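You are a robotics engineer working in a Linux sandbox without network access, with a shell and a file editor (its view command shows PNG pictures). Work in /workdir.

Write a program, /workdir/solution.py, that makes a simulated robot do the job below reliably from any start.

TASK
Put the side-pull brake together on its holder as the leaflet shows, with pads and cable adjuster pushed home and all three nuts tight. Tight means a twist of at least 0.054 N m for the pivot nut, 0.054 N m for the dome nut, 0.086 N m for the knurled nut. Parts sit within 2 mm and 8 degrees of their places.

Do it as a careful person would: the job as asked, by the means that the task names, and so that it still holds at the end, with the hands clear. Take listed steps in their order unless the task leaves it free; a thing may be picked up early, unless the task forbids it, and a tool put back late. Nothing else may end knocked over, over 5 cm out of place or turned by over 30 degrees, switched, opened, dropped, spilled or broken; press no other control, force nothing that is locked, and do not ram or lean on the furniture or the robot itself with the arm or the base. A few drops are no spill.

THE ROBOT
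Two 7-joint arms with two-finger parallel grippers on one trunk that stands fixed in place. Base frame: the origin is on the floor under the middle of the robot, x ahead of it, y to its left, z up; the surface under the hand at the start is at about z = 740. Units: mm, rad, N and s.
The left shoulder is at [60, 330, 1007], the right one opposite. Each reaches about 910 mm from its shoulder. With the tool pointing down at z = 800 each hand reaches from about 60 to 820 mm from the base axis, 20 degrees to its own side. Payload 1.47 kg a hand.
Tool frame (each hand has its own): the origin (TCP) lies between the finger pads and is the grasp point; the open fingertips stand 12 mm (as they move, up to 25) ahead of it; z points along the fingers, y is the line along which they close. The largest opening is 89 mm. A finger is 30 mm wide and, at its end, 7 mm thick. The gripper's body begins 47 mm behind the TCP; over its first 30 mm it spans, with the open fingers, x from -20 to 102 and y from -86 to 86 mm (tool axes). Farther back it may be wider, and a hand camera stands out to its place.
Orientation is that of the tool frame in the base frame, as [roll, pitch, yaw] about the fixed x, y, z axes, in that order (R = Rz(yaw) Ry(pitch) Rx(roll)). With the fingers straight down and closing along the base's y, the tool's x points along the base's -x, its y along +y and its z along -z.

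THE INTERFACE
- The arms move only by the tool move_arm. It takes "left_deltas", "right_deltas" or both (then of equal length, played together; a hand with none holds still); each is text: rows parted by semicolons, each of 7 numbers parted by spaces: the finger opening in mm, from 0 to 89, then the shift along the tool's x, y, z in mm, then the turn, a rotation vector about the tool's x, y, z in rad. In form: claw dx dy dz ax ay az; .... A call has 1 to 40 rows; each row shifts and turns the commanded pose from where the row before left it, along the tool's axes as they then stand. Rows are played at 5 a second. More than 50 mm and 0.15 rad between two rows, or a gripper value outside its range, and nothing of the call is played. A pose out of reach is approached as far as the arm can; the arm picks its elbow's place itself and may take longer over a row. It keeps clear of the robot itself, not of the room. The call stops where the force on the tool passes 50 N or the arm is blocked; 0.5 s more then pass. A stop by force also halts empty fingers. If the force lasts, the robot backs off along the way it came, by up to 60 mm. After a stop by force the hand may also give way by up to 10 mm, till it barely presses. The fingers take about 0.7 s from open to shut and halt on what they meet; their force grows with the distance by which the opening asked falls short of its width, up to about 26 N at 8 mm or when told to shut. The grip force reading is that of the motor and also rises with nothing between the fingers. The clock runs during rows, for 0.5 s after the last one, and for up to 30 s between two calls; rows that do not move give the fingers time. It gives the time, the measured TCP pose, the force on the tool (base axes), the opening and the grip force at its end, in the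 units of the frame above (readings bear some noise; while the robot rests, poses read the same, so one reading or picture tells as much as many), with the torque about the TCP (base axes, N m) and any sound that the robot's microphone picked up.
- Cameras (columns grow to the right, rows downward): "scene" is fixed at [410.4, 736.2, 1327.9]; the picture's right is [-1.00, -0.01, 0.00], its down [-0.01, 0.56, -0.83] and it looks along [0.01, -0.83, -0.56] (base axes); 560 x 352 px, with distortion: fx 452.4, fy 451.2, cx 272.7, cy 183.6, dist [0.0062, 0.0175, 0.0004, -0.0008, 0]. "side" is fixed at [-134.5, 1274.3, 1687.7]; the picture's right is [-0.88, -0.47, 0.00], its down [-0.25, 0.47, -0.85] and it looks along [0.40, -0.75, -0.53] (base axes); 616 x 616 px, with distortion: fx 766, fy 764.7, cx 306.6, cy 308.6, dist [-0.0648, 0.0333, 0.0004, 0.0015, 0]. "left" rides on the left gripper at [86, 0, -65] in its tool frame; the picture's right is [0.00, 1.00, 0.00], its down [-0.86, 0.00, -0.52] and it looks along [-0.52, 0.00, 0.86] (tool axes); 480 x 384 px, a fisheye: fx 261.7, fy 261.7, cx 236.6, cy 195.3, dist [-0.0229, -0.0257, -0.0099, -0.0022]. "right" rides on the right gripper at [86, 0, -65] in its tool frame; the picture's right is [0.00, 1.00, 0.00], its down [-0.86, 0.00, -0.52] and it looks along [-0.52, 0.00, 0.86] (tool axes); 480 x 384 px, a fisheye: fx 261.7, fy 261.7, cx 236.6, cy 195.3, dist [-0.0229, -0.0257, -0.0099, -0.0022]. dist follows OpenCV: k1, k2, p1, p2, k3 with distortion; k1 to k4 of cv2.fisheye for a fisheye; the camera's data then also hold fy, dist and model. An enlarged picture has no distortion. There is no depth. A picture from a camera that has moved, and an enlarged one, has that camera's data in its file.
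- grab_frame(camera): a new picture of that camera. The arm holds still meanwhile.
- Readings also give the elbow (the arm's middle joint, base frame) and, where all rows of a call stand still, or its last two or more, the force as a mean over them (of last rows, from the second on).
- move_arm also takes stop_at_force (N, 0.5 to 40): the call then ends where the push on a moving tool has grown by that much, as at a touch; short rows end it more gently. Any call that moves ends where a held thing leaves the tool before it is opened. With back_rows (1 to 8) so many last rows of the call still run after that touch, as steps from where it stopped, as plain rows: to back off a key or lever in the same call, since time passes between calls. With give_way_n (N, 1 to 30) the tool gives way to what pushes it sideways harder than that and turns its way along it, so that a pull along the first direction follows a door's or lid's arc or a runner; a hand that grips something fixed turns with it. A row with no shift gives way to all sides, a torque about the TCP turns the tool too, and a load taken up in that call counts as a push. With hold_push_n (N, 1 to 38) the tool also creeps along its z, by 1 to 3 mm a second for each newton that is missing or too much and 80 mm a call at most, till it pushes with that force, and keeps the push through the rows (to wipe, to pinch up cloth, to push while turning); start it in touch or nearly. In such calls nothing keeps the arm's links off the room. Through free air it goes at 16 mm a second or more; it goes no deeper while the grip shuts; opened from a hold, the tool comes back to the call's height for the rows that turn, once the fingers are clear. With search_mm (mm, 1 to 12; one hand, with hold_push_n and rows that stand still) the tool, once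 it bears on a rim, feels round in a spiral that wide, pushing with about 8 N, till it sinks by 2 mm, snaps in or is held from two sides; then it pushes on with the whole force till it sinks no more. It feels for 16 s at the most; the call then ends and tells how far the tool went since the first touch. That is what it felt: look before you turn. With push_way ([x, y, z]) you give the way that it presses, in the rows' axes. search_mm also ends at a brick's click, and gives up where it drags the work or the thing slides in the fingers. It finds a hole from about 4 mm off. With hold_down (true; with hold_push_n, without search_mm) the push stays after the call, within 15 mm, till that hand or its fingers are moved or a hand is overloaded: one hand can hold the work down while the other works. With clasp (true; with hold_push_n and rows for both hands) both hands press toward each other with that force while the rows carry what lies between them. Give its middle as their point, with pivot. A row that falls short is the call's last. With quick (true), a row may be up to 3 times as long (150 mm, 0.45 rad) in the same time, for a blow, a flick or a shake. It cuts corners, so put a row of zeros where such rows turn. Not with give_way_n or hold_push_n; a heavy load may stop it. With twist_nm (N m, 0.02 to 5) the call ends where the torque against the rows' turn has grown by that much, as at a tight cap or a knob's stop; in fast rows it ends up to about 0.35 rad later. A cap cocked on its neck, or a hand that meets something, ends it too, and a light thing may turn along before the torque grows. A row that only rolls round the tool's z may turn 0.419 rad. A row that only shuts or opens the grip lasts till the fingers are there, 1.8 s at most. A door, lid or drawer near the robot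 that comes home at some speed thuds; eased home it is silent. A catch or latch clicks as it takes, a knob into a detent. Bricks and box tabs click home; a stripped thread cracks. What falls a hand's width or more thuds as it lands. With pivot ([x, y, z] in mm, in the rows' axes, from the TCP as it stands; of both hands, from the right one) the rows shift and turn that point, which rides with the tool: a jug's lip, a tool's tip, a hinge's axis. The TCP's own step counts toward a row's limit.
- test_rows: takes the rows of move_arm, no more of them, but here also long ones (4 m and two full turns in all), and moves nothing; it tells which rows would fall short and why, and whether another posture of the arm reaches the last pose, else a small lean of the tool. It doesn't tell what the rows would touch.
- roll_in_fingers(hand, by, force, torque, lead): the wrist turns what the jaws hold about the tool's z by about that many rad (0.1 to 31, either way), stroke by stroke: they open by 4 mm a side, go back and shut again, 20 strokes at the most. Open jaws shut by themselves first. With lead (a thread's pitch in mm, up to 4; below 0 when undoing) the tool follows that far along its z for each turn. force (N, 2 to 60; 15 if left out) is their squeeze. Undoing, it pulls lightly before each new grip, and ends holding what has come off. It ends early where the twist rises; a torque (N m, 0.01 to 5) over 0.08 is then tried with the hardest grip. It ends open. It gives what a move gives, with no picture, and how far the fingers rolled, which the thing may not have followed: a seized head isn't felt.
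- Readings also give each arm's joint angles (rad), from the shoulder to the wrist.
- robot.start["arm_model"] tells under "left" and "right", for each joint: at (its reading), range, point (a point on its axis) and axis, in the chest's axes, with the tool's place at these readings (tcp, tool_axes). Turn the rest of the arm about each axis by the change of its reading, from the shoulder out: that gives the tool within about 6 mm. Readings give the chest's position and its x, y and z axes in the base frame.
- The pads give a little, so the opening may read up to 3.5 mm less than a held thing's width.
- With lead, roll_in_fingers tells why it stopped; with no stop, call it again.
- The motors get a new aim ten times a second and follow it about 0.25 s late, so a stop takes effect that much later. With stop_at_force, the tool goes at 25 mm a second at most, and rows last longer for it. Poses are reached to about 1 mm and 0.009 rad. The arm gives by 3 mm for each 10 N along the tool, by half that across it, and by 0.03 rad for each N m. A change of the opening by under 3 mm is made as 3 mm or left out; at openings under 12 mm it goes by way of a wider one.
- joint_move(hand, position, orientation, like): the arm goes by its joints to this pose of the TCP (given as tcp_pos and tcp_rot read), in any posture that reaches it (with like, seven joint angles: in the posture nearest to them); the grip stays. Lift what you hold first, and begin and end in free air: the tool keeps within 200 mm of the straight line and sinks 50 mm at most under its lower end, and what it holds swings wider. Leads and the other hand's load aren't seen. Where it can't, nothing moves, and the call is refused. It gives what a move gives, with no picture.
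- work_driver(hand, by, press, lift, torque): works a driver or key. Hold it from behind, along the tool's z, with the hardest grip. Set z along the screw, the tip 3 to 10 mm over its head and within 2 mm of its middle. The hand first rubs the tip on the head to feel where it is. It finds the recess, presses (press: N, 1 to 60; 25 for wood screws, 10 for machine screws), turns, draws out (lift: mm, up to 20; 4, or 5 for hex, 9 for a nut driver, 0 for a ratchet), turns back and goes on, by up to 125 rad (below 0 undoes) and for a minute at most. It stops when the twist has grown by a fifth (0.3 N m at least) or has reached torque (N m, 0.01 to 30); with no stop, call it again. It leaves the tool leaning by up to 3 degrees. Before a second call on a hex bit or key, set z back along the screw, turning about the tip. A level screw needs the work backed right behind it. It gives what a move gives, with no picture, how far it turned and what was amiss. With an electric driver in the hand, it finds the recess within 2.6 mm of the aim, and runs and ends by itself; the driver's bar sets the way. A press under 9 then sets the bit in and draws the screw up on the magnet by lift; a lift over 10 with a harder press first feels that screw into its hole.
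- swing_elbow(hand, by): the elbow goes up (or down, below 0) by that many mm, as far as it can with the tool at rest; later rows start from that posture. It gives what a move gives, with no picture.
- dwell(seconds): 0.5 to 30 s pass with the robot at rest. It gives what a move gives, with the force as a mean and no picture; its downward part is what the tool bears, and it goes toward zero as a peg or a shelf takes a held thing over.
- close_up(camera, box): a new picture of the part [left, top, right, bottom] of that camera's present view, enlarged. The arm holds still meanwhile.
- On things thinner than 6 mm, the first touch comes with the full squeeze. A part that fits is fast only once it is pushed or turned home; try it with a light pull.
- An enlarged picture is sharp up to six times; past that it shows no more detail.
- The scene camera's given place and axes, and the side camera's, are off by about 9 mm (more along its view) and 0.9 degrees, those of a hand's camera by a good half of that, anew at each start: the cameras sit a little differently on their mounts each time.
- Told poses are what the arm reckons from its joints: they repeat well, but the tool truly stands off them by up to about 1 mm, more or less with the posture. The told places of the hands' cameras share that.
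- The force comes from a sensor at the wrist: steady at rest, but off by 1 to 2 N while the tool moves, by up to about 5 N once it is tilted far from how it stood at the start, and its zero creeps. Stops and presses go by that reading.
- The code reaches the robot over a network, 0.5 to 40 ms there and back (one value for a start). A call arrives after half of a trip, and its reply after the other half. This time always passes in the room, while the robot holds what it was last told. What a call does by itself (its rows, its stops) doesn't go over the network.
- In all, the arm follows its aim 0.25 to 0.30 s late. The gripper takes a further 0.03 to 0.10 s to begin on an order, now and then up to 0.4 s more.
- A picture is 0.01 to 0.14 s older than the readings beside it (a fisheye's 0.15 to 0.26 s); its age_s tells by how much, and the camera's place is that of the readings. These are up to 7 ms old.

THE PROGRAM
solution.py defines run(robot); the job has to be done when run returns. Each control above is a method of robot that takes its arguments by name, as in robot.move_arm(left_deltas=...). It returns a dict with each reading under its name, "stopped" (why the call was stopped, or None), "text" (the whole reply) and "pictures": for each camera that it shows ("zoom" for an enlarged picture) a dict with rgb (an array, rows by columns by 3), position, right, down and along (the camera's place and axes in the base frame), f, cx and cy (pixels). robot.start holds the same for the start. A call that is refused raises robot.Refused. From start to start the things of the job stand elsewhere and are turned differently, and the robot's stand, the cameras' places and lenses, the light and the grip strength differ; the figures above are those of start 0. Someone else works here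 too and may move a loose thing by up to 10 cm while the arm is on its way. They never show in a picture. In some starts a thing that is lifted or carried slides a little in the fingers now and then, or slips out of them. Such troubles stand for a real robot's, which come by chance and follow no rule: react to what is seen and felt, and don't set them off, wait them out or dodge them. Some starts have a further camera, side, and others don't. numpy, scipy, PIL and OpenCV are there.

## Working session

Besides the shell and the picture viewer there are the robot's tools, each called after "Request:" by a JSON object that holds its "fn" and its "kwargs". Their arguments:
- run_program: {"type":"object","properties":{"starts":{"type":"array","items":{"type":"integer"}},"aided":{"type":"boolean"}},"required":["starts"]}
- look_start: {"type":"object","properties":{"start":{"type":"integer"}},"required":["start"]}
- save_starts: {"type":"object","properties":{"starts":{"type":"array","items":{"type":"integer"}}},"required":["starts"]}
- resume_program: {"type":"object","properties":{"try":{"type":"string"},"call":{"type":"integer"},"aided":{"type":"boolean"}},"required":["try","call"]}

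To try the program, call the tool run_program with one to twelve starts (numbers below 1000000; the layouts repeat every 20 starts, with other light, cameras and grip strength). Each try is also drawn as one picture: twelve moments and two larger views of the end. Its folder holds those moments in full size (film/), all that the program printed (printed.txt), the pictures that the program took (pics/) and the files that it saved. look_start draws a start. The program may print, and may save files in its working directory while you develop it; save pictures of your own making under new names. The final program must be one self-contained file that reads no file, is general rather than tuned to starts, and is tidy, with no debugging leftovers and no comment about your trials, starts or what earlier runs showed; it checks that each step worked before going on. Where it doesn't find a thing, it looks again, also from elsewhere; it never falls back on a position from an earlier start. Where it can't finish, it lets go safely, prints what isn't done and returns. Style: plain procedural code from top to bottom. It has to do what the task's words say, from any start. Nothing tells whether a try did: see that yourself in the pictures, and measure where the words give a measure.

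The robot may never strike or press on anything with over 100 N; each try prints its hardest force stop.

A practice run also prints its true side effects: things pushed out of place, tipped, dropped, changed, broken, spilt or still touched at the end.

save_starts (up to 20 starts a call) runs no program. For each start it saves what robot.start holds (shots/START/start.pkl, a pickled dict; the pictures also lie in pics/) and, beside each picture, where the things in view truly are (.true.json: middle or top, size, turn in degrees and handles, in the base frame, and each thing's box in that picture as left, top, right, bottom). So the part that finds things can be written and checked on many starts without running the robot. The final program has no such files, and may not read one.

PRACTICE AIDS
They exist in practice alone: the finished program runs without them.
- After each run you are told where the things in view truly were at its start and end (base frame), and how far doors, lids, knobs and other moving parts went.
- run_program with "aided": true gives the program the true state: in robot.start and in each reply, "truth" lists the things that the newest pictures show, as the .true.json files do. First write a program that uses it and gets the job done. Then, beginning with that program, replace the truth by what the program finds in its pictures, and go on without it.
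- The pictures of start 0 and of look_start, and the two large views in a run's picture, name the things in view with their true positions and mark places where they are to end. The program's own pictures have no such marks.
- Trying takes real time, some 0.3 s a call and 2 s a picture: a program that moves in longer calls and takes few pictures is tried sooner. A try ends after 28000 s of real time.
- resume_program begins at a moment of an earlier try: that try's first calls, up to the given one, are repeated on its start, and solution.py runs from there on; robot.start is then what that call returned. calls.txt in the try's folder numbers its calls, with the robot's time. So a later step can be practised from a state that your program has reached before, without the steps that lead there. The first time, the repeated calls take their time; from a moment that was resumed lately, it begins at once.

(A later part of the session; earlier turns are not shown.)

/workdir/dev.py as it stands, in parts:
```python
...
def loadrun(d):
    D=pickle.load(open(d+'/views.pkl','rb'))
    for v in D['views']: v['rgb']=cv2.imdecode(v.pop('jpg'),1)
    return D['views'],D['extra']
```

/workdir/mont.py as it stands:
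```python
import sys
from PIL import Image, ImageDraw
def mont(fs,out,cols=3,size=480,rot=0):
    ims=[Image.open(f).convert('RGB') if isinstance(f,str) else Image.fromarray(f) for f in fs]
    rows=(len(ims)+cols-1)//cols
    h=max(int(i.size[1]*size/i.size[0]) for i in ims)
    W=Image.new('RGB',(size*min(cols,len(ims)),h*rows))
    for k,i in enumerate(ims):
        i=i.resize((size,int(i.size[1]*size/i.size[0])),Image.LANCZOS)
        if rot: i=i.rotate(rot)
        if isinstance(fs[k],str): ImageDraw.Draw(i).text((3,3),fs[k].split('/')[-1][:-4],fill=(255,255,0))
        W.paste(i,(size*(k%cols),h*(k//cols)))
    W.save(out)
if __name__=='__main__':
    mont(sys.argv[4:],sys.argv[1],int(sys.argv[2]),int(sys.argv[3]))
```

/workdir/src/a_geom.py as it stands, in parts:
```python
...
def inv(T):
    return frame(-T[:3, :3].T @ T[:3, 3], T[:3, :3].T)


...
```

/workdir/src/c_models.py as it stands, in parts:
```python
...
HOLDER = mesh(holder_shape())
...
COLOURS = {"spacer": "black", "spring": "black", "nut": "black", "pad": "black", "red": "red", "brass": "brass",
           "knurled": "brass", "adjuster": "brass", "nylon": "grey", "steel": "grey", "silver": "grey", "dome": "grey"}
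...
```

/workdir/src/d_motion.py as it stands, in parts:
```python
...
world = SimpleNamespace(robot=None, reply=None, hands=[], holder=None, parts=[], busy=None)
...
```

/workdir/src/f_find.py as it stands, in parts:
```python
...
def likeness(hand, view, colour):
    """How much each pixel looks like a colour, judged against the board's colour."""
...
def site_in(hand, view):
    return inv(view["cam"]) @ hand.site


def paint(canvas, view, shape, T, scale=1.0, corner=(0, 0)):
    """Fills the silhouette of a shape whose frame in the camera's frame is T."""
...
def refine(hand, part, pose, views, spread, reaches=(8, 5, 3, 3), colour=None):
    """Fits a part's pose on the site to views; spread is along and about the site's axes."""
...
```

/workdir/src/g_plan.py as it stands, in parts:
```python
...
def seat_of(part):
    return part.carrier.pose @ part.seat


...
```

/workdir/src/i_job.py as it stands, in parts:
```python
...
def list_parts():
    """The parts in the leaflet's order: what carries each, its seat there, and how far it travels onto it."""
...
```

```bash
cd /workdir; ls runs/019_start2 runs/025_start2 | head -40; ls runs/019_start2/pics | head -5; ls runs/019_start2/pics | wc -l; cat runs/019_start2/log.txt | cut -c1-170 | head -120; du -sh runs; df -h /workdir | tail -1; nproc; free -g
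```

```text
runs/019_start2:
calls.txt
film
film.png
log.txt
pics
printed.txt
solution.py
state_715.3.pkl
state_733.0.pkl
views.pkl

runs/025_start2:
calls.txt
film
film.png
log.txt
pics
printed.txt
solution.py
views.pkl
447_zoom.json
447_zoom.png
457_zoom.json
457_zoom.png
514_zoom.json
14
595 PLAN dome nut left 0.0 18 [ 0.   0.  25.4] yaws 3.14 1.57 55.0
599 hover dome nut 0.56 [-0.3  0.2  0. ] 0
606 reached False [0.16 0.35 0.03] [0.0, 0.2, 0.1]
607 closed 10.0 10 28.4 [0.0, 0.1, 0.2]
614 held dome nut [-0.45 -0.06 -0.  ] [-0.  -0.2 -0. ] 0.65 site [-0.13 -0.22 -0.54] 0.58 1
616 above [ 0.41 -0.08  4.17]
619 slide True 2.37 [ 0.   0.5 -0.2]
621 slide True 2.37 [0.3 0.3 0. ]
624 slide True 2.37 [0.1 0.2 0.1]
626 slide True 2.37 [0.1 0.2 0.2]
626 entry [ 0.34 -0.26 -0.63] [-0.1, 0.2, 0.3]
628 slide True 5.37 [0.  0.1 0. ]
631 slide True 5.37 [0.5 0.2 0.2]
633 slide True 5.37 [0.2 0.3 0.2]
636 slide True 5.37 [0.4 0.2 0.2]
636 thread [ 0.34 -0.31 -0.63] [0.2, 0.2, 0.3]
636 range 0.1 4.6 4.365785573922608
638 stroke None 1.47 4.1 [-2.8  1.7  1.5] 0.03 10.0
650 stroke None 5.66 3.5 [2.5 1.  0.1] 0.02 10.0
661 stroke None 9.85 2.8 [ 2.3  1.1 -0.2] 0.02 10.0
672 stroke None 14.04 2.1 [ 2.2  1.1 -0.2] 0.02 10.0
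683 stroke None 18.23 1.5 [ 4.8  0.2 -0.1] 0.03 10.0
694 stroke None 22.42 0.8 [ 2.7  2.4 -0.3] 0.01 10.0
704 stroke stopped in row 14 (left hand): the torque grew by the amount asked; th 24.89 0.4 [-0.1  1.5 -0.2] -0.03 10.0
705   fine 0.06 10.0
706   fine 0.07 10.0
707   fine 0.09 10.0
708   fine 0.08 10.0
709   fine 0.09 10.0
710   fine 0.08 10.0
711   fine 0.11 10.0
715 seat dome nut 0.0 [-0.18 -0.06 -0.41] [ 0.   0.  -0.1] 2
715 STATE saved
715 PLAN red arm's pad left 1.4 21 [ 0.   0.  58.6] yaws 1.16 0.01 20.0
719 hover red arm's pad 0.91 [-0.3 -1.  -0. ] 3
725 reached False [ 0.45 -0.12 -0.42] [0.1, 0.2, -0.1]
727 closed 12.3 13 27.0 [0.2, 0.2, 0.0]
733 held red arm's pad [-0.19 -0.14  0.  ] [-0.1 -0.4  0.4] 0.68 site [ 0.26 -0.75 -0.65] 0.57 4
733 STATE saved
737 False [-0.1   0.14  0.82] [ 0.1 -0.3  0. ] [0.03, 0.01, 0.01] []
739 False [-0.3   0.05 -0.18] [-0.1 -0.3  0.3] [0.01, -0.01, 0.01] []
741 False [-0.2   0.14 -1.18] [ 0.1 -0.1 -0.2] [-0.02, 0.02, 0.01] []
743 False [ 0.26  0.04 -2.98] [-0.6 -0.7  1.1] [-0.03, 0.04, 0.01] []
745 False [ 0.26  0.14 -4.28] [ 0.  -0.3  0.2] [0.01, 0.02, 0.01] []
747 False [ 0.16 -0.06 -6.28] [0.1 0.  0.1] [-0.02, 0.02, 0.01] []
749 False [ 0.27  0.14 -7.38] [0. 0. 0.] [-0.03, 0.0, 0.02] []
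752 False [ 0.17  0.04 -9.38] [-0.2 -0.1  0.1] [-0.02, -0.02, 0.01] []
754 False [  0.27   0.24 -10.48] [-0.2 -0.3  0.3] [0.02, -0.02, 0.01] []
756 False [  0.37   0.03 -12.28] [ 0.  -0.1  0.1] [-0.01, 0.01, 0.01] []
758 False [ -0.03   0.04 -13.38] [-0.1 -0.2  0. ] [0.0, 0.0, 0.01] []
760 False [  0.47   0.03 -15.68] [0.1 0.1 0.2] [-0.04, 0.02, 0.01] []
762 False [  0.47  -0.07 -16.48] [0.1 0.  0.4] [-0.03, 0.02, 0.02] []
764 False [  0.48   0.13 -18.68] [-0.1  0.   0.1] [-0.03, 0.0, 0.01] []
766 False [  0.48  -0.07 -19.78] [-0.2  0.   0.1] [-0.03, -0.02, 0.01] []
769 False [  0.48  -0.17 -21.68] [-0.1  0.1  0. ] [-0.05, 0.0, 0.02] []
771 False [  0.38   0.03 -22.68] [-0.1  0.4  0.3] [-0.09, 0.0, 0.02] []
773 False [  0.59   0.22 -24.78] [ 0.1 -0.1 -0.3] [-0.01, 0.03, 0.01] []
775 False [  0.69   0.22 -25.68] [-0.2  0.2  0. ] [-0.05, -0.01, 0.01] []
777 False [  0.49   0.02 -26.78] [0.  0.  0.1] [-0.03, 0.02, 0.02] []
779 False [  0.69  -0.08 -28.98] [0.1 0.1 0.1] [-0.04, 0.02, 0.01] []
781 False [  0.69  -0.08 -29.88] [-0.2  0.   0.3] [-0.02, -0.02, 0.02] []
784 False [  0.79   0.02 -31.98] [-0.1  0.   0.1] [-0.02, 0.0, 0.02] []
786 False [  0.89   0.12 -32.08] [-0.1  0.   2.6] [-0.03, -0.01, 0.02] []
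788 False [  0.85   0.22 -32.08] [-1.5 -0.2  6.3] [-0.01, 0.04, 0.01] []
790 False [  1.14   0.41 -32.18] [-2.1  0.9  8.6] [0.11, 0.1, 0.0] []
430M	runs
/dev/vda        252G  1.9G   80G   3% /
2
               total        used        free      shared  buff/cache   available
Mem:               3           0           3           0           0           3
Swap:              0           0           0
```

View /workdir/start0/pics/000_scene.png

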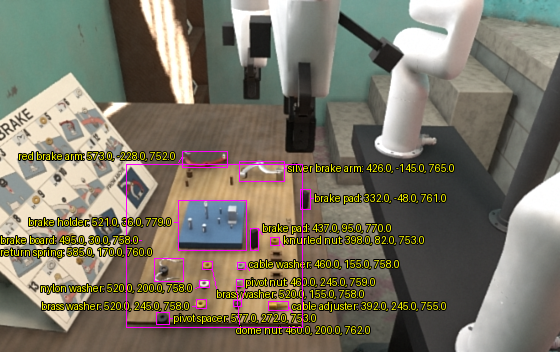

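```bash
cd /workdir; for r in 014_start2 019_start2 025_start2; do echo "=== $r"; awk '/^def run|^def exp|^def real/{f=1} f' runs/$r/solution.py | cut -c1-220 | tail -70; done
```

```text
=== 014_start2
def run(robot):
    try:
        load_state(robot,'/workdir/runs/013_start2/state_249.5.pkl')
        P=world.parts
        P[2].pose,P[6].pose=P[6].pose,P[2].pose
        for part in P[2:7]:
            do(part)
    finally: dump()
=== 019_start2
def run(robot):
    try:
        load_state(robot,glob.glob('/workdir/runs/018_start2/state_59*.pkl')[0])
        hand=world.hands[1]; P=world.parts
        move(hand,raised(hand.aim,45)); hand.held=None
        P[7].pose=P[7].seat; P[7].fitted=True
        part=P[8]; plan=plan_for(part); pick(plan,part); lower_onto_pin(plan,part,BOLT_TOP); let_go(plan.hand,plan.gap,45)
        part.pose=check_seat(plan.hand,part,part.seat); part.pose=part.seat; part.fitted=True
        save_state()
        part=P[9]; plan=plan_for(part); pick(plan,part); hand=plan.hand
        entry=raised(plan.goal,32)
        move(hand, *route(hand, hand.aim, hand.site @ raised(entry, 6) @ inv(hand.held)))
        site,_=sight_held(hand,part,apply(hand.site,entry[:3,3]+8*Z),45)
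        save_state()
        move(hand, site @ raised(entry, 3) @ inv(hand.held))
        look(hand,apply(hand.site,entry[:3,3]),20)
        zero=force(hand)
        for k in range(26):
            t=approach(hand,raised(hand.aim,-1.5),0.5,5)
            note(t,(inv(site@entry)@tool(hand)@hand.held)[:3,3].round(2),(force(hand)-zero).round(1),read(hand,'moment'),snd())
            if t and force(hand)[2]>1 and k>3: break
        look(hand,apply(hand.site,entry[:3,3]),25)
    finally: dump()
=== 025_start2
def real(): note('REAL',round(_time.time()-_T0),'cpu',round(_time.process_time()))
def run(robot):
    try:
        load_state(robot,glob.glob('/workdir/runs/019_start2/state_73*.pkl')[0])
        hand=world.hands[1]; P=world.parts; hand.aim=tool(hand)
        def z(): return (inv(hand.site)@tool(hand)@hand.held)[2,3]
        def say(t): note(t,(inv(hand.site)@tool(hand)@hand.held)[:3,3].round(2),force(hand),width(hand),snd())
        zero=np.array([0,0,0.2])
        play(hand,[raised(hand.aim,4)]*2); say('eased')
        for k in range(4):
            play(hand,[shift(-0.3,1.0,0)@hand.aim]*2); say('inward')
            if force(hand)[1]<-1.5: break
        base=hand.aim
        for dz,dx,dy in ((-7,-0.9,0.7),(-14,-1.9,1.4),(-15.5,-2.4,1.7)):
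            play(hand,[shift(dx,dy,dz)@base]*3); say('push')
        play(hand,[hand.aim]*6); say('held')
        play(hand,[base]*3); say('back')
        set_fingers(hand,19); set_fingers(hand,0); say('regrip')
        f=holds_fast(hand,-Z,zero); note('fast',f); real()
    finally: dump()
```

```bash
cd /workdir; cat runs/012_start2/log.txt | cut -c1-200 | head -60; echo; cat runs/025_start2/log.txt | cut -c1-170 | head -70; cat runs/012_start2/printed.txt | tail -5; cat tr.py t8.py
```

```text
14 calibrated right 4 [ 2.18 -0.07  3.99  0.81 -3.18 -1.29  1.14  0.5  -2.79 -0.05 -0.16  0.06  0.36] 0.76 [533.68  29.01 749.25]
35 examined [  77. -163.    5.] [('red', np.float64(0.49))]
48 examined [-110. -223.    5.] [('silver', np.float64(0.72))]
60 examined [ 178. -211.    5.] [('pad', np.float64(0.25)), ('spacer', np.float64(0.2))]
71 examined [  44. -250.    5.] [('pad', 0.0), ('spacer', np.float64(0.19))]
80 examined [-105.  -20.    5.] [('knurled', np.float64(0.71))]
97 calibrated left 4 [-3.1   4.4   5.5  -0.66 -0.85 -0.16  6.34 -3.4  -1.65 -1.84 -0.2  -0.13  0.2 ] 0.65 [535.4   30.91 764.56]
124 examined [-10.  91.   5.] [('pad', np.float64(0.75)), ('spacer', np.float64(0.36))]
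135 examined [ 99. 141.   5.] [('pad', np.float64(0.38)), ('spacer', np.float64(0.65))]
146 examined [-189.   66.    5.] [('pad', np.float64(0.61))]
146 pivot spacer (array([631.6, 169.4, 753.3]), 0)
146 return spring (array([584.1, 169. , 760.3]), 0)
146 first brass washer (array([518.6, 154. , 758.3]), 0)
146 red arm (array([ 588.9, -148.7,  765.5]), 24)
146 nylon washer (array([518.6, 199. , 758.3]), 0)
146 silver arm (array([ 412.5, -213.6,  750. ]), 14)
146 second brass washer (array([518.6, 244. , 758.3]), 0)
146 pivot nut (array([458.6, 244. , 759.8]), 0)
146 dome nut (array([458.6, 199. , 762.8]), 0)
146 red arm's pad (array([514.1, 123.6, 770.3]), 0)
146 silver arm's pad (array([341.5,  94.9, 761.3]), 0)
146 cable adjuster (array([390.7, 243.9, 755.8]), 0)
146 cable washer (array([458.6, 154. , 758.3]), 0)
146 knurled nut (array([428.4,   8.1, 753.3]), 0)
146 PLAN pivot spacer left 0.0 26 [ 0.   0.  26.1] yaws 0.27 1.57 18.0
156 hover pivot spacer 0.54 [-2.2  0.5 -0. ] 42
163 reached False [-0.33 -0.41 -0.34] [-0.2, 0.2, 0.0]
164 closed 0.0 18 22.8 [-0.1, 0.3, 0.2]

791 eased [-51.77 -18.69  19.01] [-0.5 -1.   0.6] 12.3 []
792 inward [-52.17 -17.68  19.21] [-0.7 -0.8 -0.1] 12.3 []
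793 inward [-52.65 -16.69  19.11] [ 0.8 -0.7 -0.8] 12.3 []
794 inward [-52.77 -16.57  19.11] [ 0.4 -1.9 -0.6] 12.3 []
795 push [-52.57 -16.68  19.01] [-3.4  0.3 12.3] 12.3 []
796 push [-52.19 -17.22  18.82] [-6.8  1.6 24.4] 12.3 []
797 push [-52.01 -17.39  18.82] [-6.   0.5 25.5] 12.3 []
799 held [-51.91 -17.39  18.82] [-5.6  0.3 25.3] 12.3 []
800 back [-52.29 -16.78  19.02] [ 0.9 -2.6 -0.8] 12.3 []
803 regrip [-53.1  -15.98  19.21] [-0.1 -1.5  0. ] 12.3 []
804   pull 1.0 [ 0.  -1.6 -0.1] [-53.7 -16.   78.2]
805   pull 2.0 [-0.3 -0.8 -1.4] [-53.7 -16.1  80. ]
806   pull 3.0 [-0.7 -1.3 -1.1] [-53.1 -15.8  81.8]
807   pull 4.0 [-0.2 -0.5 -1.1] [-53.3 -15.8  82.5]
808   pull 5.0 [-0.4 -0.2 -0.9] [-53.1 -16.   83.7]
809   pull 6.0 [-0.1  0.1 -0.7] [-53.3 -15.9  84.7]
810 fast False
810 REAL 148 cpu 1
    pick(plan,part); lower_onto_pin(plan,part,BOLT_TOP); let_go(plan.hand,plan.gap,45)
    ~~~~^^^^^^^^^^^
  File "solution.py", line 1218, in pick
    raise Trouble(f"the {part.name} is not in the fingers")
<run_path>.Trouble: the pivot spacer is not in the fingers
import json,glob,pickle
def truth(s):
    best={}
    out=[]
    for c in ['scene','right','left','side']:
        try: t=json.load(open(f'shots/{s}/pics/000_{c}.true.json'))['things']
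        except: continue
        for x in t:
            k=(x['name'],tuple(x['centre']))
            if k not in best: best[k]=x; out.append(x)
    return out
if __name__=='__main__':
  for s in range(20):
    st=pickle.load(open(f'shots/{s}/start.pkl','rb'))
    print('==',s,list(st['pictures']),st['left_tcp_pos'],st['right_tcp_pos'],st['chest position'],st['pictures']['scene']['position'])
    print('; '.join(f"{x['name'].replace('brake ','')} {[int(v) for v in x['centre']]} y{x['yaw']:.0f} t{x['tilt']}" for x in sorted(truth(s),key=lambda x:x['name'])))
from dev import *
V,_=loadrun(sys.argv[1]); idx=[int(a) for a in sys.argv[2:]]
mont([V[i]['rgb'] for i in idx],'pics/a.png',min(len(idx),3),500)
```

```bash
cd /workdir; for r in 020 021 022 023 024; do echo "=== $r"; cut -c1-150 runs/${r}_start2/log.txt | awk 'NR<=75'; done
```

```text
=== 020
790 start [-51.67 -19.46  19.01] [-2.   1.   8.2] 12.3 ['3.47 times; it has an f, cx and cy of its own']
791 down [-51.57 -19.46  19.01] [-3.1  0.9 10.1] 12.3 []
792 down [-51.45 -19.67  19.01] [-2.5  0.8 11.3] 12.3 []
794 down [-51.45 -19.67  19.01] [-3.1  1.1 13.3] 12.3 []
795 down [-51.35 -19.77  19.01] [-3.8  1.8 15.3] 12.3 []
796 down [-51.3  -19.89  19.01] [-4.8  2.4 17.1] 12.3 []
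797 down [-51.2  -19.99  19.01] [-5.5  3.  19.2] 12.3 []
798 down [-51.1  -20.09  19.01] [-6.5  3.5 21.4] 12.3 []
799 down [-50.7  -20.32  18.81] [-7.2  4.2 23.3] 12.3 []
800 down [-50.5  -20.42  18.81] [-8.1  4.6 25.1] 12.3 []
802 down [-50.4  -20.52  18.81] [-9.   5.3 26.9] 12.3 []
803 down [-50.14 -20.79  18.82] [-9.7  4.1 27.5] 12.3 []
804 down [-49.96 -20.79  18.72] [-9.1  4.6 29.7] 12.3 []
805 down [-49.66 -20.69  18.12] [-9.2  5.  30.2] 12.3 []
806 down [-49.56 -20.59  17.42] [-9.4  4.9 30.4] 12.3 []
808 up [-49.3  -20.98  17.62] [-9.   4.5 30. ] 12.3 []
809 up [-49.32 -21.08  17.62] [-8.4  4.1 27.5] 12.3 []
810 up [-49.2  -20.98  17.62] [-5.8  3.  24.8] 12.3 []
811 up [-49.08 -20.98  17.62] [-4.9  2.4 22.7] 12.3 []
812 up [-49.08 -21.08  17.62] [-4.1  1.7 20.7] 12.3 []
813 up [-49.08 -21.08  17.62] [-3.1  1.4 18.7] 12.3 []
814 up [-49.08 -21.08  17.62] [-2.4  0.5 16.7] 12.3 []
816 up [-49.08 -20.98  17.62] [-1.2  0.1 14.9] 12.3 []
817 up [-49.08 -20.98  17.62] [-0.6 -0.3 12.8] 12.3 []
818 up [-49.08 -20.98  17.62] [ 0.4 -1.1 10.7] 12.3 []
819 up [-49.2  -20.98  17.62] [-0.6 -1.1  9.9] 12.3 []
820 up [-49.28 -20.78  17.62] [ 1.8 -1.7  7.3] 12.3 []
=== 021
790 pushed [-51.67 -19.46  19.01] [-2.   1.   8.2] 12.3 ['3.47 times; it has an f, cx and cy of its own']
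791 up [-51.89 -19.19  19.12] [ 1.2 -1.6  2.2] 12.3 []
792 up [-52.37 -18.72  19.11] [-0.4 -0.1  0.8] 12.3 []
794 up [-52.17 -18.72  21.01] [ 0.1  0.  -0.4] 12.3 []
795 up [-52.17 -18.72  22.01] [ 0.  -0.2 -0.6] 12.3 []
796 up [-52.37 -18.52  23.81] [ 0.2  0.1 -0.3] 12.3 []
804 pushed [-51.46 -19.59  19.01] [-5.7  2.5 16.1] 12.3 []
805 up [-51.39 -19.59  19.02] [-1.7  0.9  9.6] 12.3 []
806 up [-51.57 -19.62  19.12] [ 0.5 -0.4  3.7] 12.3 []
808 up [-51.65 -19.26  19.12] [ 1.6 -1.2  2.5] 12.3 []
809 up [-53.07 -17.76  19.11] [ 0.  -0.1  0.6] 12.3 []
810 up [-53.17 -17.76  20.11] [ 0.  -0.2 -0.6] 12.3 []
811 up [-53.17 -17.76  22.41] [-0.2 -0.1 -0.2] 12.3 []
812 up [-53.17 -17.86  23.21] [-0.2  0.2 -0.3] 12.3 []
824 pushed [-51.71 -18.87  18.92] [-6.8  5.  26.9] 12.3 []
825 up [-51.57 -19.    18.82] [-2.9  1.9 21.9] 12.3 []
826 up [-51.55 -18.9   18.82] [-0.2 -0.1 15.7] 12.3 []
827 up [-51.85 -18.9   18.82] [ 2.  -1.5  9.9] 12.3 []
828 up [-52.65 -18.29  18.92] [ 3.5 -2.3  5.2] 12.3 []
830 up [-53.08 -17.54  19.02] [ 5.1 -2.4 -1. ] 12.3 []
831 up [-53.   -17.35  19.22] [ 5.  -3.4 -3.8] 12.3 []
832 up [-53.19 -17.39  19.92] [ 4.1 -2.1 -4.2] 12.3 []
833 up [-53.11 -17.1   20.51] [ 4.6 -1.8 -5.8] 12.3 []
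834 up [-53.27 -16.68  21.81] [ 4.9 -0.7 -5.9] 12.3 []
836 up [-53.01 -16.61  22.61] [ 3.7 -0.4 -5.9] 12.3 []
837 up [-52.61 -16.3   23.61] [ 4.5 -1.  -8.2] 12.3 []
=== 022
799 top [ 0.1  0.6 -6.1]
800   press [-0.4  0.1  3. ] [-51.8 -19.1  83.8] []
801   press [-1.6  1.   9.8] [-51.5 -19.6  83.1] []
802   press [-4.4  2.3 16. ] [-51.4 -19.6  82.9] []
802   press [-6.3  3.8 23.1] [-51.2 -19.7  82.7] []
804   press [-9.3  4.6 30.8] [-51.1 -19.7  82.5] []
804   press [-7.1  4.1 31.7] [-51.2 -19.7  82.5] []
805   press [-6.8  4.4 31.3] [-51.1 -19.7  82.5] []
806   press [-5.6  3.  32.2] [-51.2 -19.7  82.4] []
=== 023
799 top [ 0.   1.  -6.1]
800   press [-0.4  0.3  2.9] [-51.7 -18.7  83.8] []
801   press [-1.8  1.6  9.7] [-51.3 -19.2  83.1] []
802   press [-4.7  2.6 16.4] [-51.2 -19.2  82.9] []
802   press [-6.4  4.  23.5] [-51.2 -19.2  82.6] []
804   press [-7.7  5.4 30.3] [-51.1 -19.1  82.6] []
804   press [-6.8  4.3 31.4] [-51.2 -19.1  82.6] []
805   press [-6.6  4.3 31.3] [-51.1 -19.2  82.6] []
806   press [-6.   4.2 32.6] [-51.1 -19.2  82.5] []
817   pull 1.0 [-0.3 -0.1 -0.3] [-52.  -19.6  80. ]
818   pull 2.0 [ 0.1 -0.1 -0.4] [-52.2 -19.3  80.8]
819   pull 3.0 [ 0.2  0.  -0.4] [-52.1 -19.3  82. ]
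820   pull 4.0 [ 0.1 -0.1 -0.3] [-52.1 -19.4  83. ]
821   pull 5.0 [-0.1  0.  -0.4] [-52.  -19.5  84. ]
822   pull 6.0 [-0.2  0.2 -0.5] [-52.1 -19.3  85. ]
823 fast False 12.3
827 seat red arm's pad 0.57 [ 0.33 -0.04  0.59] [-0.4  1.8  0.4] 0
827 REAL 256 cpu 1
827 PLAN silver arm's pad left 0.8 21 [ 0.   0.  58.6] yaws 0.92 3.13 20.0
831 hover silver arm's pad 0.77 [-0.3 -0.3 -0. ] 1
837 reached False [ 0.04  0.14 -0.17] [-0.3, 0.0, -0.1]
839 closed 12.3 13 27.6 [-0.1, 0.1, -0.1]
846 held silver arm's pad [-0.02 -0.14  0.  ] [-0.2 -0.3  0.5] 0.7 2
846 holder [ 1.19 -1.17 -0.14] 0.22 [ 0.16  0.04  0.01  0.03 -0.05  0.01] 0.59
848 above [ 0.62 -0.44 -3.04]
851 slide False -0.36 [0.1 0.  0.4]
851 entry [ 0.09 -0.02  3.36] [0.  0.1 0.2]
855 slide False 0.04 [-0.1  0.2  0.4]
858 slide False 0.74 [-0.5  0.3  1.5]
865 top [ 0.4 -0.2 -6.4]
866   press [-0.3  0.9  4.1] [-50.4  15.7  84.1] []
867   press [-1.3  1.9 10.3] [-49.9  15.7  83.6] []
868   press [-3.9  3.8 17.9] [-49.5  15.7  83.5] []
869   press [-4.   4.1 19.9] [-49.5  15.7  83.4] []
870   press [-4.5  3.3 21.6] [-49.7  15.7  83.3] []
880   pull 1.0 [-0.2  0.3  0.2] [-51.1  15.4  79.6]
882   pull 2.0 [ 0.   0.1 -0.2] [-51.2  15.3  81.4]
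882   pull 3.0 [ 0.   0.2 -0.2] [-51.2  15.6  82.3]
883   pull 4.0 [ 0.2  0.  -0.3] [-51.1  15.4  82.3]
884   pull 5.0 [ 0.4  0.3 -0.2] [-51.3  15.6  84.5]
885   pull 6.0 [0.3 0.  0.3] [-51.3  16.   85.4]
886 fast False 12.3
890 seat silver arm's pad 0.77 [-0.74  0.09 -0.13] [ 0.3 -0.2  0. ] 3
890 STATE saved
890 REAL 470 cpu 2
890 PLAN cable adjuster left 5.6 21 [17.2  0.  22.1] yaws 3.14 3.14 44.8
894 hover cable adjuster 0.8 [-0.1 -0.9  0. ] 4
901 reached False [ 0.77  0.02 -0.27] [0.0, 0.3, -0.1]
902 closed 12.7 13 28.4 [-0.1, 0.0, -0.1]
908 held cable adjuster [ 0.5  -0.15  0.  ] [ 0.  -0.1  0. ] 0.72 5
908 holder [-0.77  0.52 -0.08] -0.03 [ 0.01 -0.03 -0.   -0.    0.03  0.01] 0.68
910 above [ 3.24 -0.06 -0.57]
913 slide False 0.04 [ 0.   0.1 -0.4]
913 entry [-2.96 -0.18 -0.58] [-0.2  0.2 -0.3]
919 slide False 0.94 [2.4 0.5 0.5]
919 STATE saved
920   press [3.1 0.2 0.2] [52.6 56.4 67.7] []
921   press [4.7 0.6 0.3] [52.1 56.4 68.4] []
922   press [4.4 0.5 0.1] [52.  56.4 68.3] []
923   press [ 5.3 -0.7  0.3] [51.9 56.5 68.4] []
925 pressed 5.2984980436522635
926   pull 1.0 [ 1.  -0.1  0. ] [52.7 56.2 67. ]
927   pull 2.0 [ 0.  -0.1 -0.3] [54.1 55.7 67.4]
928   pull 3.0 [ 0.2  0.1 -0.1] [55.4 55.7 67.3]
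929   pull 4.0 [ 0.1 -0.4 -0.1] [56.3 56.3 67.2]
930   pull 5.0 [ 0.1  0.1 -0.1] [57.3 56.3 67.2]
931   pull 6.0 [-0.2  0.2 -0.1] [58.2 56.  68. ]
932 fast False
933   press [ 3.  -0.5  0.2] [52.2 56.4 68.7] []
934   press [3.6 0.1 0.1] [52.  56.5 68.8] []
935   press [ 5.9 -0.2  0.2] [51.6 56.6 69.5] []
936   press [ 7.9 -0.5 -0.1] [51.3 56.7 69.7] []
937   press [ 7.6 -0.3 -0.2] [51.2 56.7 69.7] []
938   press [ 8.1 -0.5 -0.8] [51.1 56.8 69.8] []
939   press [ 7.8 -0.4 -0.4] [51.  56.8 69.8] []
=== 024
791 [{'name': 'red brake arm', 'centre': [510.0, 41.0, 784.0], 'size': [102.0, 69.0, 34.0], 'yaw': -89.0, 'tilt': 0, 'foot_top_z': [767.0, 801.0]}, {'
792   press [-3.7  1.8 15.2] [-52.  -19.7  78. ] []
793   press [-7.3  4.1 22.9] [-51.9 -19.8  77.9] []
794   press [-7.3  3.6 25.8] [-51.8 -19.8  77.9] []
795   press [-5.5  3.1 25. ] [-51.9 -19.8  77.9] []
796   press [-5.6  3.7 28. ] [-51.9 -19.8  77.8] []
798 []
798 [{'name': 'red brake arm', 'centre': [510.0, 41.0, 784.0], 'size': [102.0, 69.0, 34.0], 'yaw': -89.0, 'tilt': 1, 'foot_top_z': [767.0, 802.0]}, {'
799   pull 1.0 [-0.6 -0.3  5.3] [-51.4 -20.3  77.9]
800   pull 2.0 [ 0.2 -0.8  3.3] [-51.5 -20.2  77.9]
801   pull 3.0 [ 1.4 -1.6  1.9] [-51.7 -19.6  78. ]
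802   pull 4.0 [ 0.4 -0.6  0.5] [-52.  -18.6  77.9]
803   pull 5.0 [-0.2  0.  -0.4] [-52.8 -18.4  79.8]
804   pull 6.0 [-0.1 -0.1 -0.6] [-52.3 -19.7  82.4]
805 fast False
805 REAL 124 cpu 1
808 None [] [-9.4  4.9 25. ] [-51.6 -20.8  78.1]
810   pull 1.0 [-8.6  4.6 22.9] [-51.4 -20.6  78.1]
811   pull 2.0 [-7.9  4.1 21. ] [-51.3 -20.7  78.1]
812   pull 3.0 [-7.1  3.6 19.1] [-51.2 -20.8  78.1]
813   pull 4.0 [-7.1  3.6 19. ] [-51.1 -20.8  78.1]
814   pull 5.0 [-6.2  3.  17.1] [-51.1 -20.9  78.1]
815   pull 6.0 [-5.2  2.6 15.2] [-50.6 -20.8  78.2]
816 fast False
816 REAL 237 cpu 1
```

```bash
cd /workdir; ls runs/023_start2/film runs/023_start2/pics; tail -32 runs/023_start2/log.txt | cut -c1-170; cat runs/023_start2/printed.txt | tail; sed -n 1p runs/024_start2/log.txt | cut -c1-3000
```

```text
runs/023_start2/film:
00_790s.png
01_790s.png
02_832s.png
03_832s.png
04_877s.png
05_877s.png
06_925s.png
07_925s.png
08_975s.png
09_975s.png
10_975s.png
11_975s.png

runs/023_start2/pics:
588_zoom.json
588_zoom.png
618_zoom.json
618_zoom.png
623_zoom.json
623_zoom.png
634_zoom.json
634_zoom.png
668_zoom.json
668_zoom.png
673_zoom.json
673_zoom.png
683_zoom.json
683_zoom.png
687_zoom.json
687_zoom.png
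690_zoom.json
690_zoom.png
743_zoom.json
743_zoom.png
940   press [ 9.8 -0.7 -1.2] [50.7 57.  70.1] []
943 pressed 9.798235517307884
944   pull 1.0 [ 0.   0.4 -0.3] [52.9 56.1 67.4]
945   pull 2.0 [-0.2  0.3 -0.4] [54.  55.8 67.2]
946   pull 3.0 [-0.4  0.3 -0.1] [54.8 55.8 67.1]
947   pull 4.0 [-0.5 -0.7 -0.5] [56.3 56.5 67.4]
948   pull 5.0 [-0.3  0.2 -0.4] [57.2 56.6 67.1]
949   pull 6.0 [ 0.  -0.1 -0.3] [58.1 56.4 68.2]
950 fast False
951   press [2.8 0.2 0.4] [51.4 56.6 68.2] []
952   press [5.3 0.1 0.6] [51.  56.5 69.1] []
953   press [ 7.3 -0.2  0.1] [50.5 56.8 70. ] []
954   press [ 7.6 -0.5  0.2] [50.3 56.9 70.1] []
955   press [9.1 0.2 0.7] [50.  57.1 70.5] []
956   press [9.6 0.3 0.7] [50.  57.  70.3] []
957   press [11.6 -0.2  0.1] [49.5 57.  70.8] []
958   press [11.6 -0.2  0.2] [49.3 57.1 70.9] []
959   press [11.5 -0.1  0.1] [49.2 57.2 70.9] []
960   press [11.4  0.1  0.1] [48.4 57.9 70.9] []
960   press [11.4  0.2 -0.1] [48.3 58.  70.7] []
962   press [11.6  0.6  0. ] [48.1 58.  70.6] []
962   press [11.6  0.5 -0.2] [47.3 58.3 70.6] []
963   press [11.5  0.7 -0.1] [47.2 58.3 70.5] []
968 pressed 11.60103780195924
969   pull 1.0 [-0.2  0.4  0. ] [53.2 56.2 67.2]
970   pull 2.0 [-0.1  0.4 -0.2] [54.5 56.1 67.5]
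971   pull 3.0 [-0.2  0.3 -0.1] [55.3 55.8 67.4]
972   pull 4.0 [ 0.   0.2 -0.3] [56.5 55.9 67.1]
973   pull 5.0 [-0.1  0.2 -0.3] [56.5 55.8 67.2]
974   pull 6.0 [-0.2  0.  -0.3] [58.2 56.4 67.4]
975 fast False
975 REAL 895 cpu 3
791 [{'name': 'red brake arm', 'centre': [510.0, 41.0, 784.0], 'size': [102.0, 69.0, 34.0], 'yaw': -89.0, 'tilt': 0, 'foot_top_z': [767.0, 801.0]}, {'name': 'brake pad', 'centre': [344.0, 96.0, 761.0], 'size': [13.0, 12.0, 42.0], 'yaw': -37.0, 'tilt': 0, 'foot_top_z': [740.0, 782.0]}, {'name': 'brake pad', 'centre': [484.0, 10.0, 790.0], 'size': [13.0, 12.0, 42.0], 'yaw': -89.0, 'tilt': 1, 'foot_top_z': [768.0, 811.0]}]
```

View /workdir/runs/023_start2/film.png

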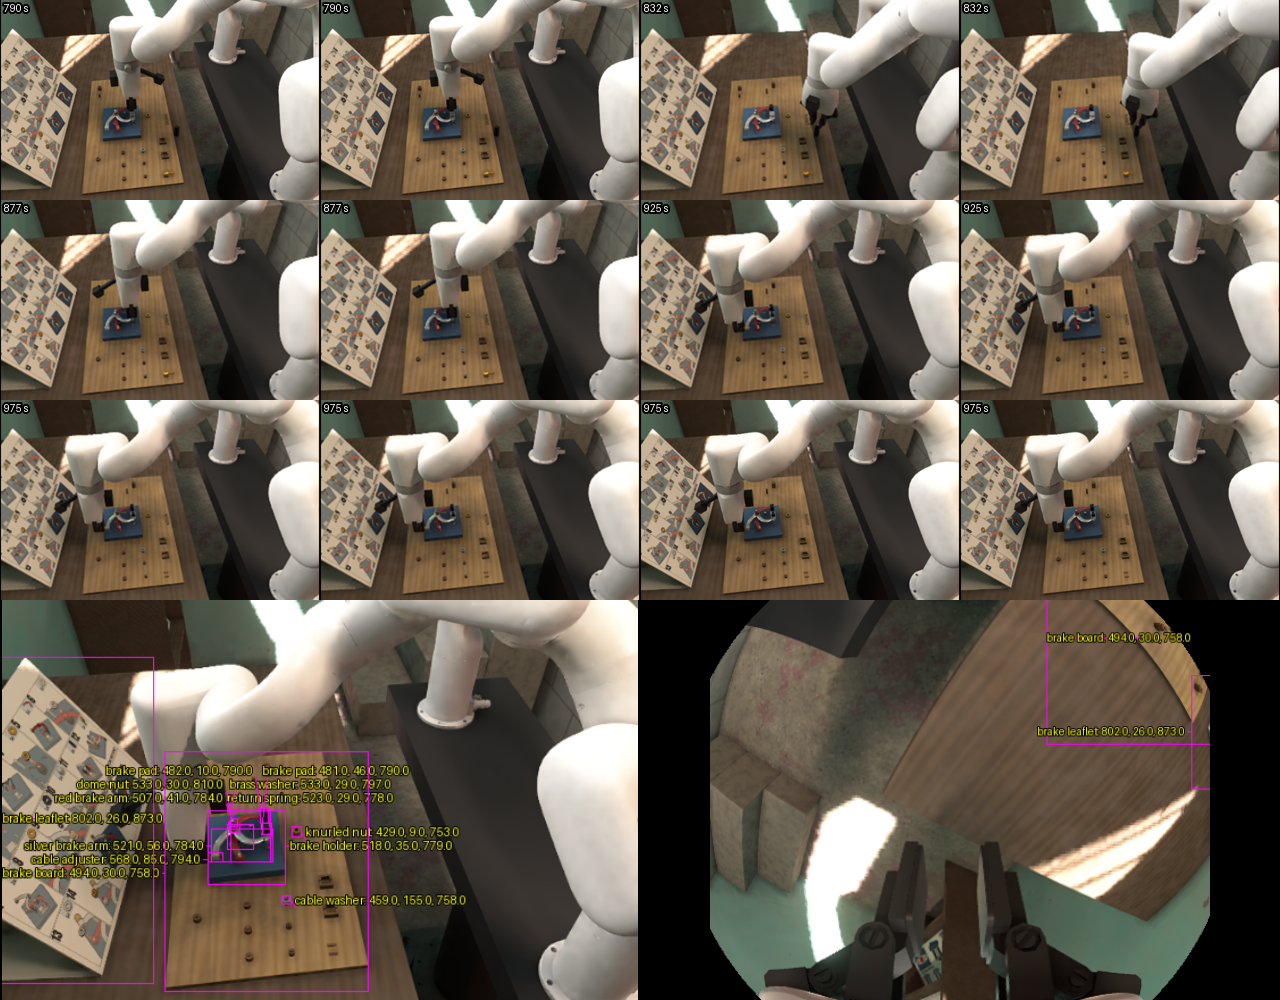

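```bash
cd /workdir; cat t5.py; echo ------; cat t6.py; echo ------; cat t7.py; grep -h "closed\|seat " runs/01[3-9]_start2/log.txt | cut -c1-120; grep -h "held " runs/01[3-9]_start2/log.txt | cut -c1-140
```

```text
exec(open('/workdir/t4.py').read().split("if __name__")[0].replace('def likeness','def _l'))
import time
K={'pivot spacer':'spacer','red brake arm':'red','silver brake arm':'silver','brake pad':'pad','knurled nut':'knurled'}
def mkhand(v,V):
    return SimpleNamespace(mount=v['mount'],site=shift(z=-1.2)@v['site'],board=v.get('board') if v.get('board') is not None else boardref(V,v['hand']))
def mkpart(k,pose=None): return SimpleNamespace(kind=k,model=MODELS[k],pose=pose)
world.parts=[mkpart(m,shift(*PEGS[n],8)) for n,m in (("first brass washer",'brass'),('nylon washer','nylon'),('second brass washer','brass'),('cable washer','steel'),('dome nut','dome'),('pivot nut','nut'),('return spring','spring'))]+[mkpart('adjuster',CRADLE)]
if __name__=='__main__':
  ims=[]; rng=np.random.default_rng(0)
  for r in sys.argv[1:]:
    V,T=loadrun(r); G={}
    for v in V:
        if isinstance(v['tag'],tuple): G.setdefault(str(v['tag']),[]).append(v)
    for vs in G.values():
        name,c,yaw,tl=vs[0]['tag']; hand=mkhand(vs[0],V); g=apply(inv(hand.site),c)+rng.uniform(-7,7,3)
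        t0=time.time(); part=mkpart(K[name]); sc,P=recognise(hand,part,vs,g); dt=time.time()-t0
        if P is None: print(r[5:],name,'NONE'); continue
        oth=[(k,round(recognise(hand,mkpart(k),vs,g)[0],2)) for k in COLOURS if COLOURS[k]==COLOURS[part.kind] and k!=part.kind] if False else ''
        ql=refine(hand,part,P,vs,np.full(6,1e-3),(3,))[1]
        print(r[5:],K[name],'%.2f q%.2f'%(sc,ql),'dc',apply(hand.site,centre(part.model,P))-c,'yaw %.0f/%.0f tilt %.0f/%d low %.1f'%(wrap(heading(P[:3,0])-np.pi/2*(K[name]!='pad'))*57.3,yaw,tilt(P)*57.3,tl,apply(P,part.model['points'])[:,2].min()),'%.1fs'%dt,oth)
        ims.append(draw(vs[0],[(part.model,site_in(hand,vs[0])@P)],2,crop=True))
  mont(ims,'pics/a.png',6,300)
------
exec(open('/workdir/dev.py').read())
im=np.full((700,1400,3),255,np.uint8)
for j,(k,bars) in enumerate((('red',RED_BARS),('silver',SILVER_BARS))):
    M=MODELS[k]; mask=np.zeros((1600,1600),np.uint8)
    for loft in M['shape']:
        for i in range(len(loft)-1): cv2.fillConvexPoly(mask,cv2.convexHull(np.round(loft[i:i+2].reshape(-1,3)[:,:2]*10+800).astype(np.int32)),1)
    P=(np.argwhere(mask[::2,::2])[:,::-1]*2-800)/10.
    px=lambda p:tuple(np.round(np.array([350+700*j+p[0]*5,380-p[1]*5])).astype(int).tolist())
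    for p in P[::3]: im[px(p)[::-1]]=(200,0,0)
    st=[]
    for b in bars:
        sp=CubicSpline(np.linspace(0,1,len(b)),b[:,:2])
        st+=[(sp(s),heading(sp(s,1))) for s in np.arange(0,0.81,0.1)]
    st.append((np.zeros(2),1.57))
    for c,a0 in st:
        best=None
        for a in a0+np.radians(np.arange(-30,31,1)):
            q=(P-c)@np.array([[np.cos(a),-np.sin(a)],[np.sin(a),np.cos(a)]])
            m=(np.abs(q[:,0])<14.8)&(np.abs(q[:,1])<24)
            lo,hi=q[m,1].min(),q[m,1].max()
            if best is None or hi-lo<best[0]: best=(hi-lo,a,c+(hi+lo)/2*np.array([-np.sin(a),np.cos(a)]))
        g,a,cc=best
        print(k,'(%.1f, %.1f, %.0f, %.1f)'%(*cc,np.degrees(wrap(a)),g),'da %.0f'%np.degrees(a-a0))
        if g<20:
          for s in(-1,1):
            e=np.array([np.cos(a),np.sin(a)]);n=np.array([-e[1],e[0]])*s*g/2
            cv2.line(im,px(cc+n-15.5*e),px(cc+n+15.5*e),(0,0,255),1)
Image.fromarray(im).save('pics/a.png')
------
exec(open('/workdir/dev.py').read())
V,T=loadrun('runs/012_start2'); world.parts=list_parts()
vs=V[13:15]; v=vs[0]; hand=SimpleNamespace(mount=v['mount'],site=v['site'],board=v['board']); part=world.parts[3]
R=rough_poses(hand,part,vs,np.array([77,-163,5.]),False)
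for r,P in R[:10]:
    Q,ql=refine(hand,part,P,vs,(3, 3, 3, 0.12, 0.12, 0.15), (15, 10, 7, 5, 3, 3))
    print(round(r,2),centre(part.model,P),round(tilt(P)*57.3),round(heading(P[:3,0])*57.3),'->',round(ql,2),centre(part.model,Q),round(tilt(Q)*57.3))
sc,P=recognise(hand,part,vs,np.array([77,-163,5.]))
mont([draw(v,[(part.model,site_in(hand,v)@P)],1) for v in vs],'pics/a.png',2,480)
199 closed 17.9 18 27.4 [-0.2, 0.1, -0.1]
217 seat pivot spacer 0.54 [0.25 0.06 0.52] [0.4 0.1 0.1] 50
229 closed 18.5 18.8 27.7 [-0.5, 0.2, 0.0]
250 seat return spring 0.04 [-0.29  0.06 -0.28] [0.  0.2 0.5] 53
266 closed 16.8 16.6 28.2 [0.0, 0.3, 0.3]
267 closed 16.8 16.6 27.7 [0.0, 0.3, 0.1]
291 seat first brass washer 0.15 [0.19 0.11 0.04] [-0.   0.7 -0. ] 2
308 closed 17.2 16.9 28.0 [-0.4, 0.6, -0.7]
330 seat red arm 0.53 [ 0.1   0.08 -0.26] [-0.2  0.3 -0.4] 5
353 closed 16.8 16.8 27.7 [-0.1, 0.3, 0.3]
373 seat nylon washer 0.0 [ 0.19 -0.51 -0.33] [-0.   0.4  0. ] 8
390 closed 16.4 17 28.2 [-0.9, 0.4, -0.1]
411 seat silver arm 0.36 [ 0.27  0.15 -0.32] [0.1 0.3 0.5] 11
434 closed 16.8 16.6 27.9 [-0.2, 0.3, 0.0]
457 seat second brass washer 0.0 [-0.16 -0.07 -0.1 ] [ 0.3 -0.1 -0. ] 14
470 closed 10.0 10 27.9 [-0.3, 0.0, 0.4]
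607 closed 10.0 10 28.4 [0.0, 0.1, 0.2]
715 seat dome nut 0.0 [-0.18 -0.06 -0.41] [ 0.   0.  -0.1] 2
727 closed 12.3 13 27.0 [0.2, 0.2, 0.0]
206 held pivot spacer [ 0.28 -0.13  0.  ] [ 0.   0.8 -0.1] 0.76 site [-0.44  0.64 -0.59] 0.63 49
235 held return spring [-0.35 -0.23  0.  ] [-0.   0.4  1.3] 0.63 site [-0.35  0.52 -0.57] 0.66 52
274 held first brass washer [-0.31 -0.01 -0.  ] [-0.   0.6  0. ] 0.8 site [-0.68  0.42 -0.32] 0.65 1
315 held red arm [-1.15 -0.61 -0.04] [ 0.2  0.6 -1.8] 0.69 site [0.31 0.36 0.13] 0.74 4
360 held nylon washer [-0.25  0.    0.  ] [ 0.   1.8 -0. ] 0.69 site [-0.63  0.13 -0.34] 0.57 7
398 held silver arm [-0.27 -0.86 -0.59] [ 0.1 -0.8 -1.7] 0.7 site [ 0.04  0.02 -0.01] 0.67 10
440 held second brass washer [-0.98  0.1  -0.  ] [ 0.1  0.9 -0. ] 0.78 site [-0.31  0.32 -0.64] 0.57 13
477 held pivot nut [-0.24 -0.11 -0.  ] [ 0.   0.3 -0.1] 0.82 site [-0.52  0.27 -0.52] 0.59 1
614 held dome nut [-0.45 -0.06 -0.  ] [-0.  -0.2 -0. ] 0.65 site [-0.13 -0.22 -0.54] 0.58 1
733 held red arm's pad [-0.19 -0.14  0.  ] [-0.1 -0.4  0.4] 0.68 site [ 0.26 -0.75 -0.65] 0.57 4
```

```bash
cd /workdir; cat > t9.py <<'EOF'
from dev import *
world.holder = SimpleNamespace(name="holder", kind="holder", model=HOLDER, carrier=None, pose=np.eye(4), fitted=True)
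def presence(hand, part, pose, view):
    pose, quality = refine(hand, part, pose, [view], (0.5, 0.5, 1.5, 0.02, 0.02, 0.03), (10, 7, 5, 3, 3))
    C=site_in(hand,view)
    inside = paint(np.zeros(view["rgb"].shape[:2], np.uint8), view, part.model["painted"], C @ pose)
    return pose, quality, (likeness(hand, view, COLOURS[part.kind]) * inside).sum() / max(inside.sum(), 1)
ims=[]
for r,n,k in (('013',50,0),('013',53,1),('014',2,2),('014',5,3),('014',8,4),('014',11,5),('014',14,6),('019',2,8),('023',0,9),('023',3,10)):
    V,_=loadrun('runs/%s_start2'%r); v=V[n]
    hand=SimpleNamespace(mount=v['mount'],site=v['site'],board=v['board'])
    out=[]
    for j in (k,k+1):
        world.parts=list_parts(); world.holder.pose=np.eye(4)
        for p in world.parts[:j]: p.pose=seat_of(p); p.fitted=True
        part=world.parts[j]; S=seat_of(part)
        pose,q,c=presence(hand,part,S,v)
        out.append('%-20s q%.2f c%.2f d%s'%(part.name,q,c,(inv(S)@pose)[:3,3].round(1)))
    print(' | ABSENT '.join(out)); ims.append(v['rgb'])
mont(ims,'pics/a.png',5,300)
EOF
python3 t9.py
```

```text
pivot spacer         q0.75 c0.70 d[-0.2  0.1  0.5] | ABSENT return spring        q0.07 c0.76 d[ 0.  -0.1 -0.4]
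return spring        q0.69 c0.82 d[-0.3  0.1 -0.3] | ABSENT first brass washer   q0.50 c0.00 d[ 0.  -0.2 -1.2]Traceback (most recent call last):
  File "/workdir/t9.py", line 10, in <module>
    V,_=loadrun('runs/%s_start2'%r); v=V[n]
                                       ~^^^
IndexError: list index out of range
```

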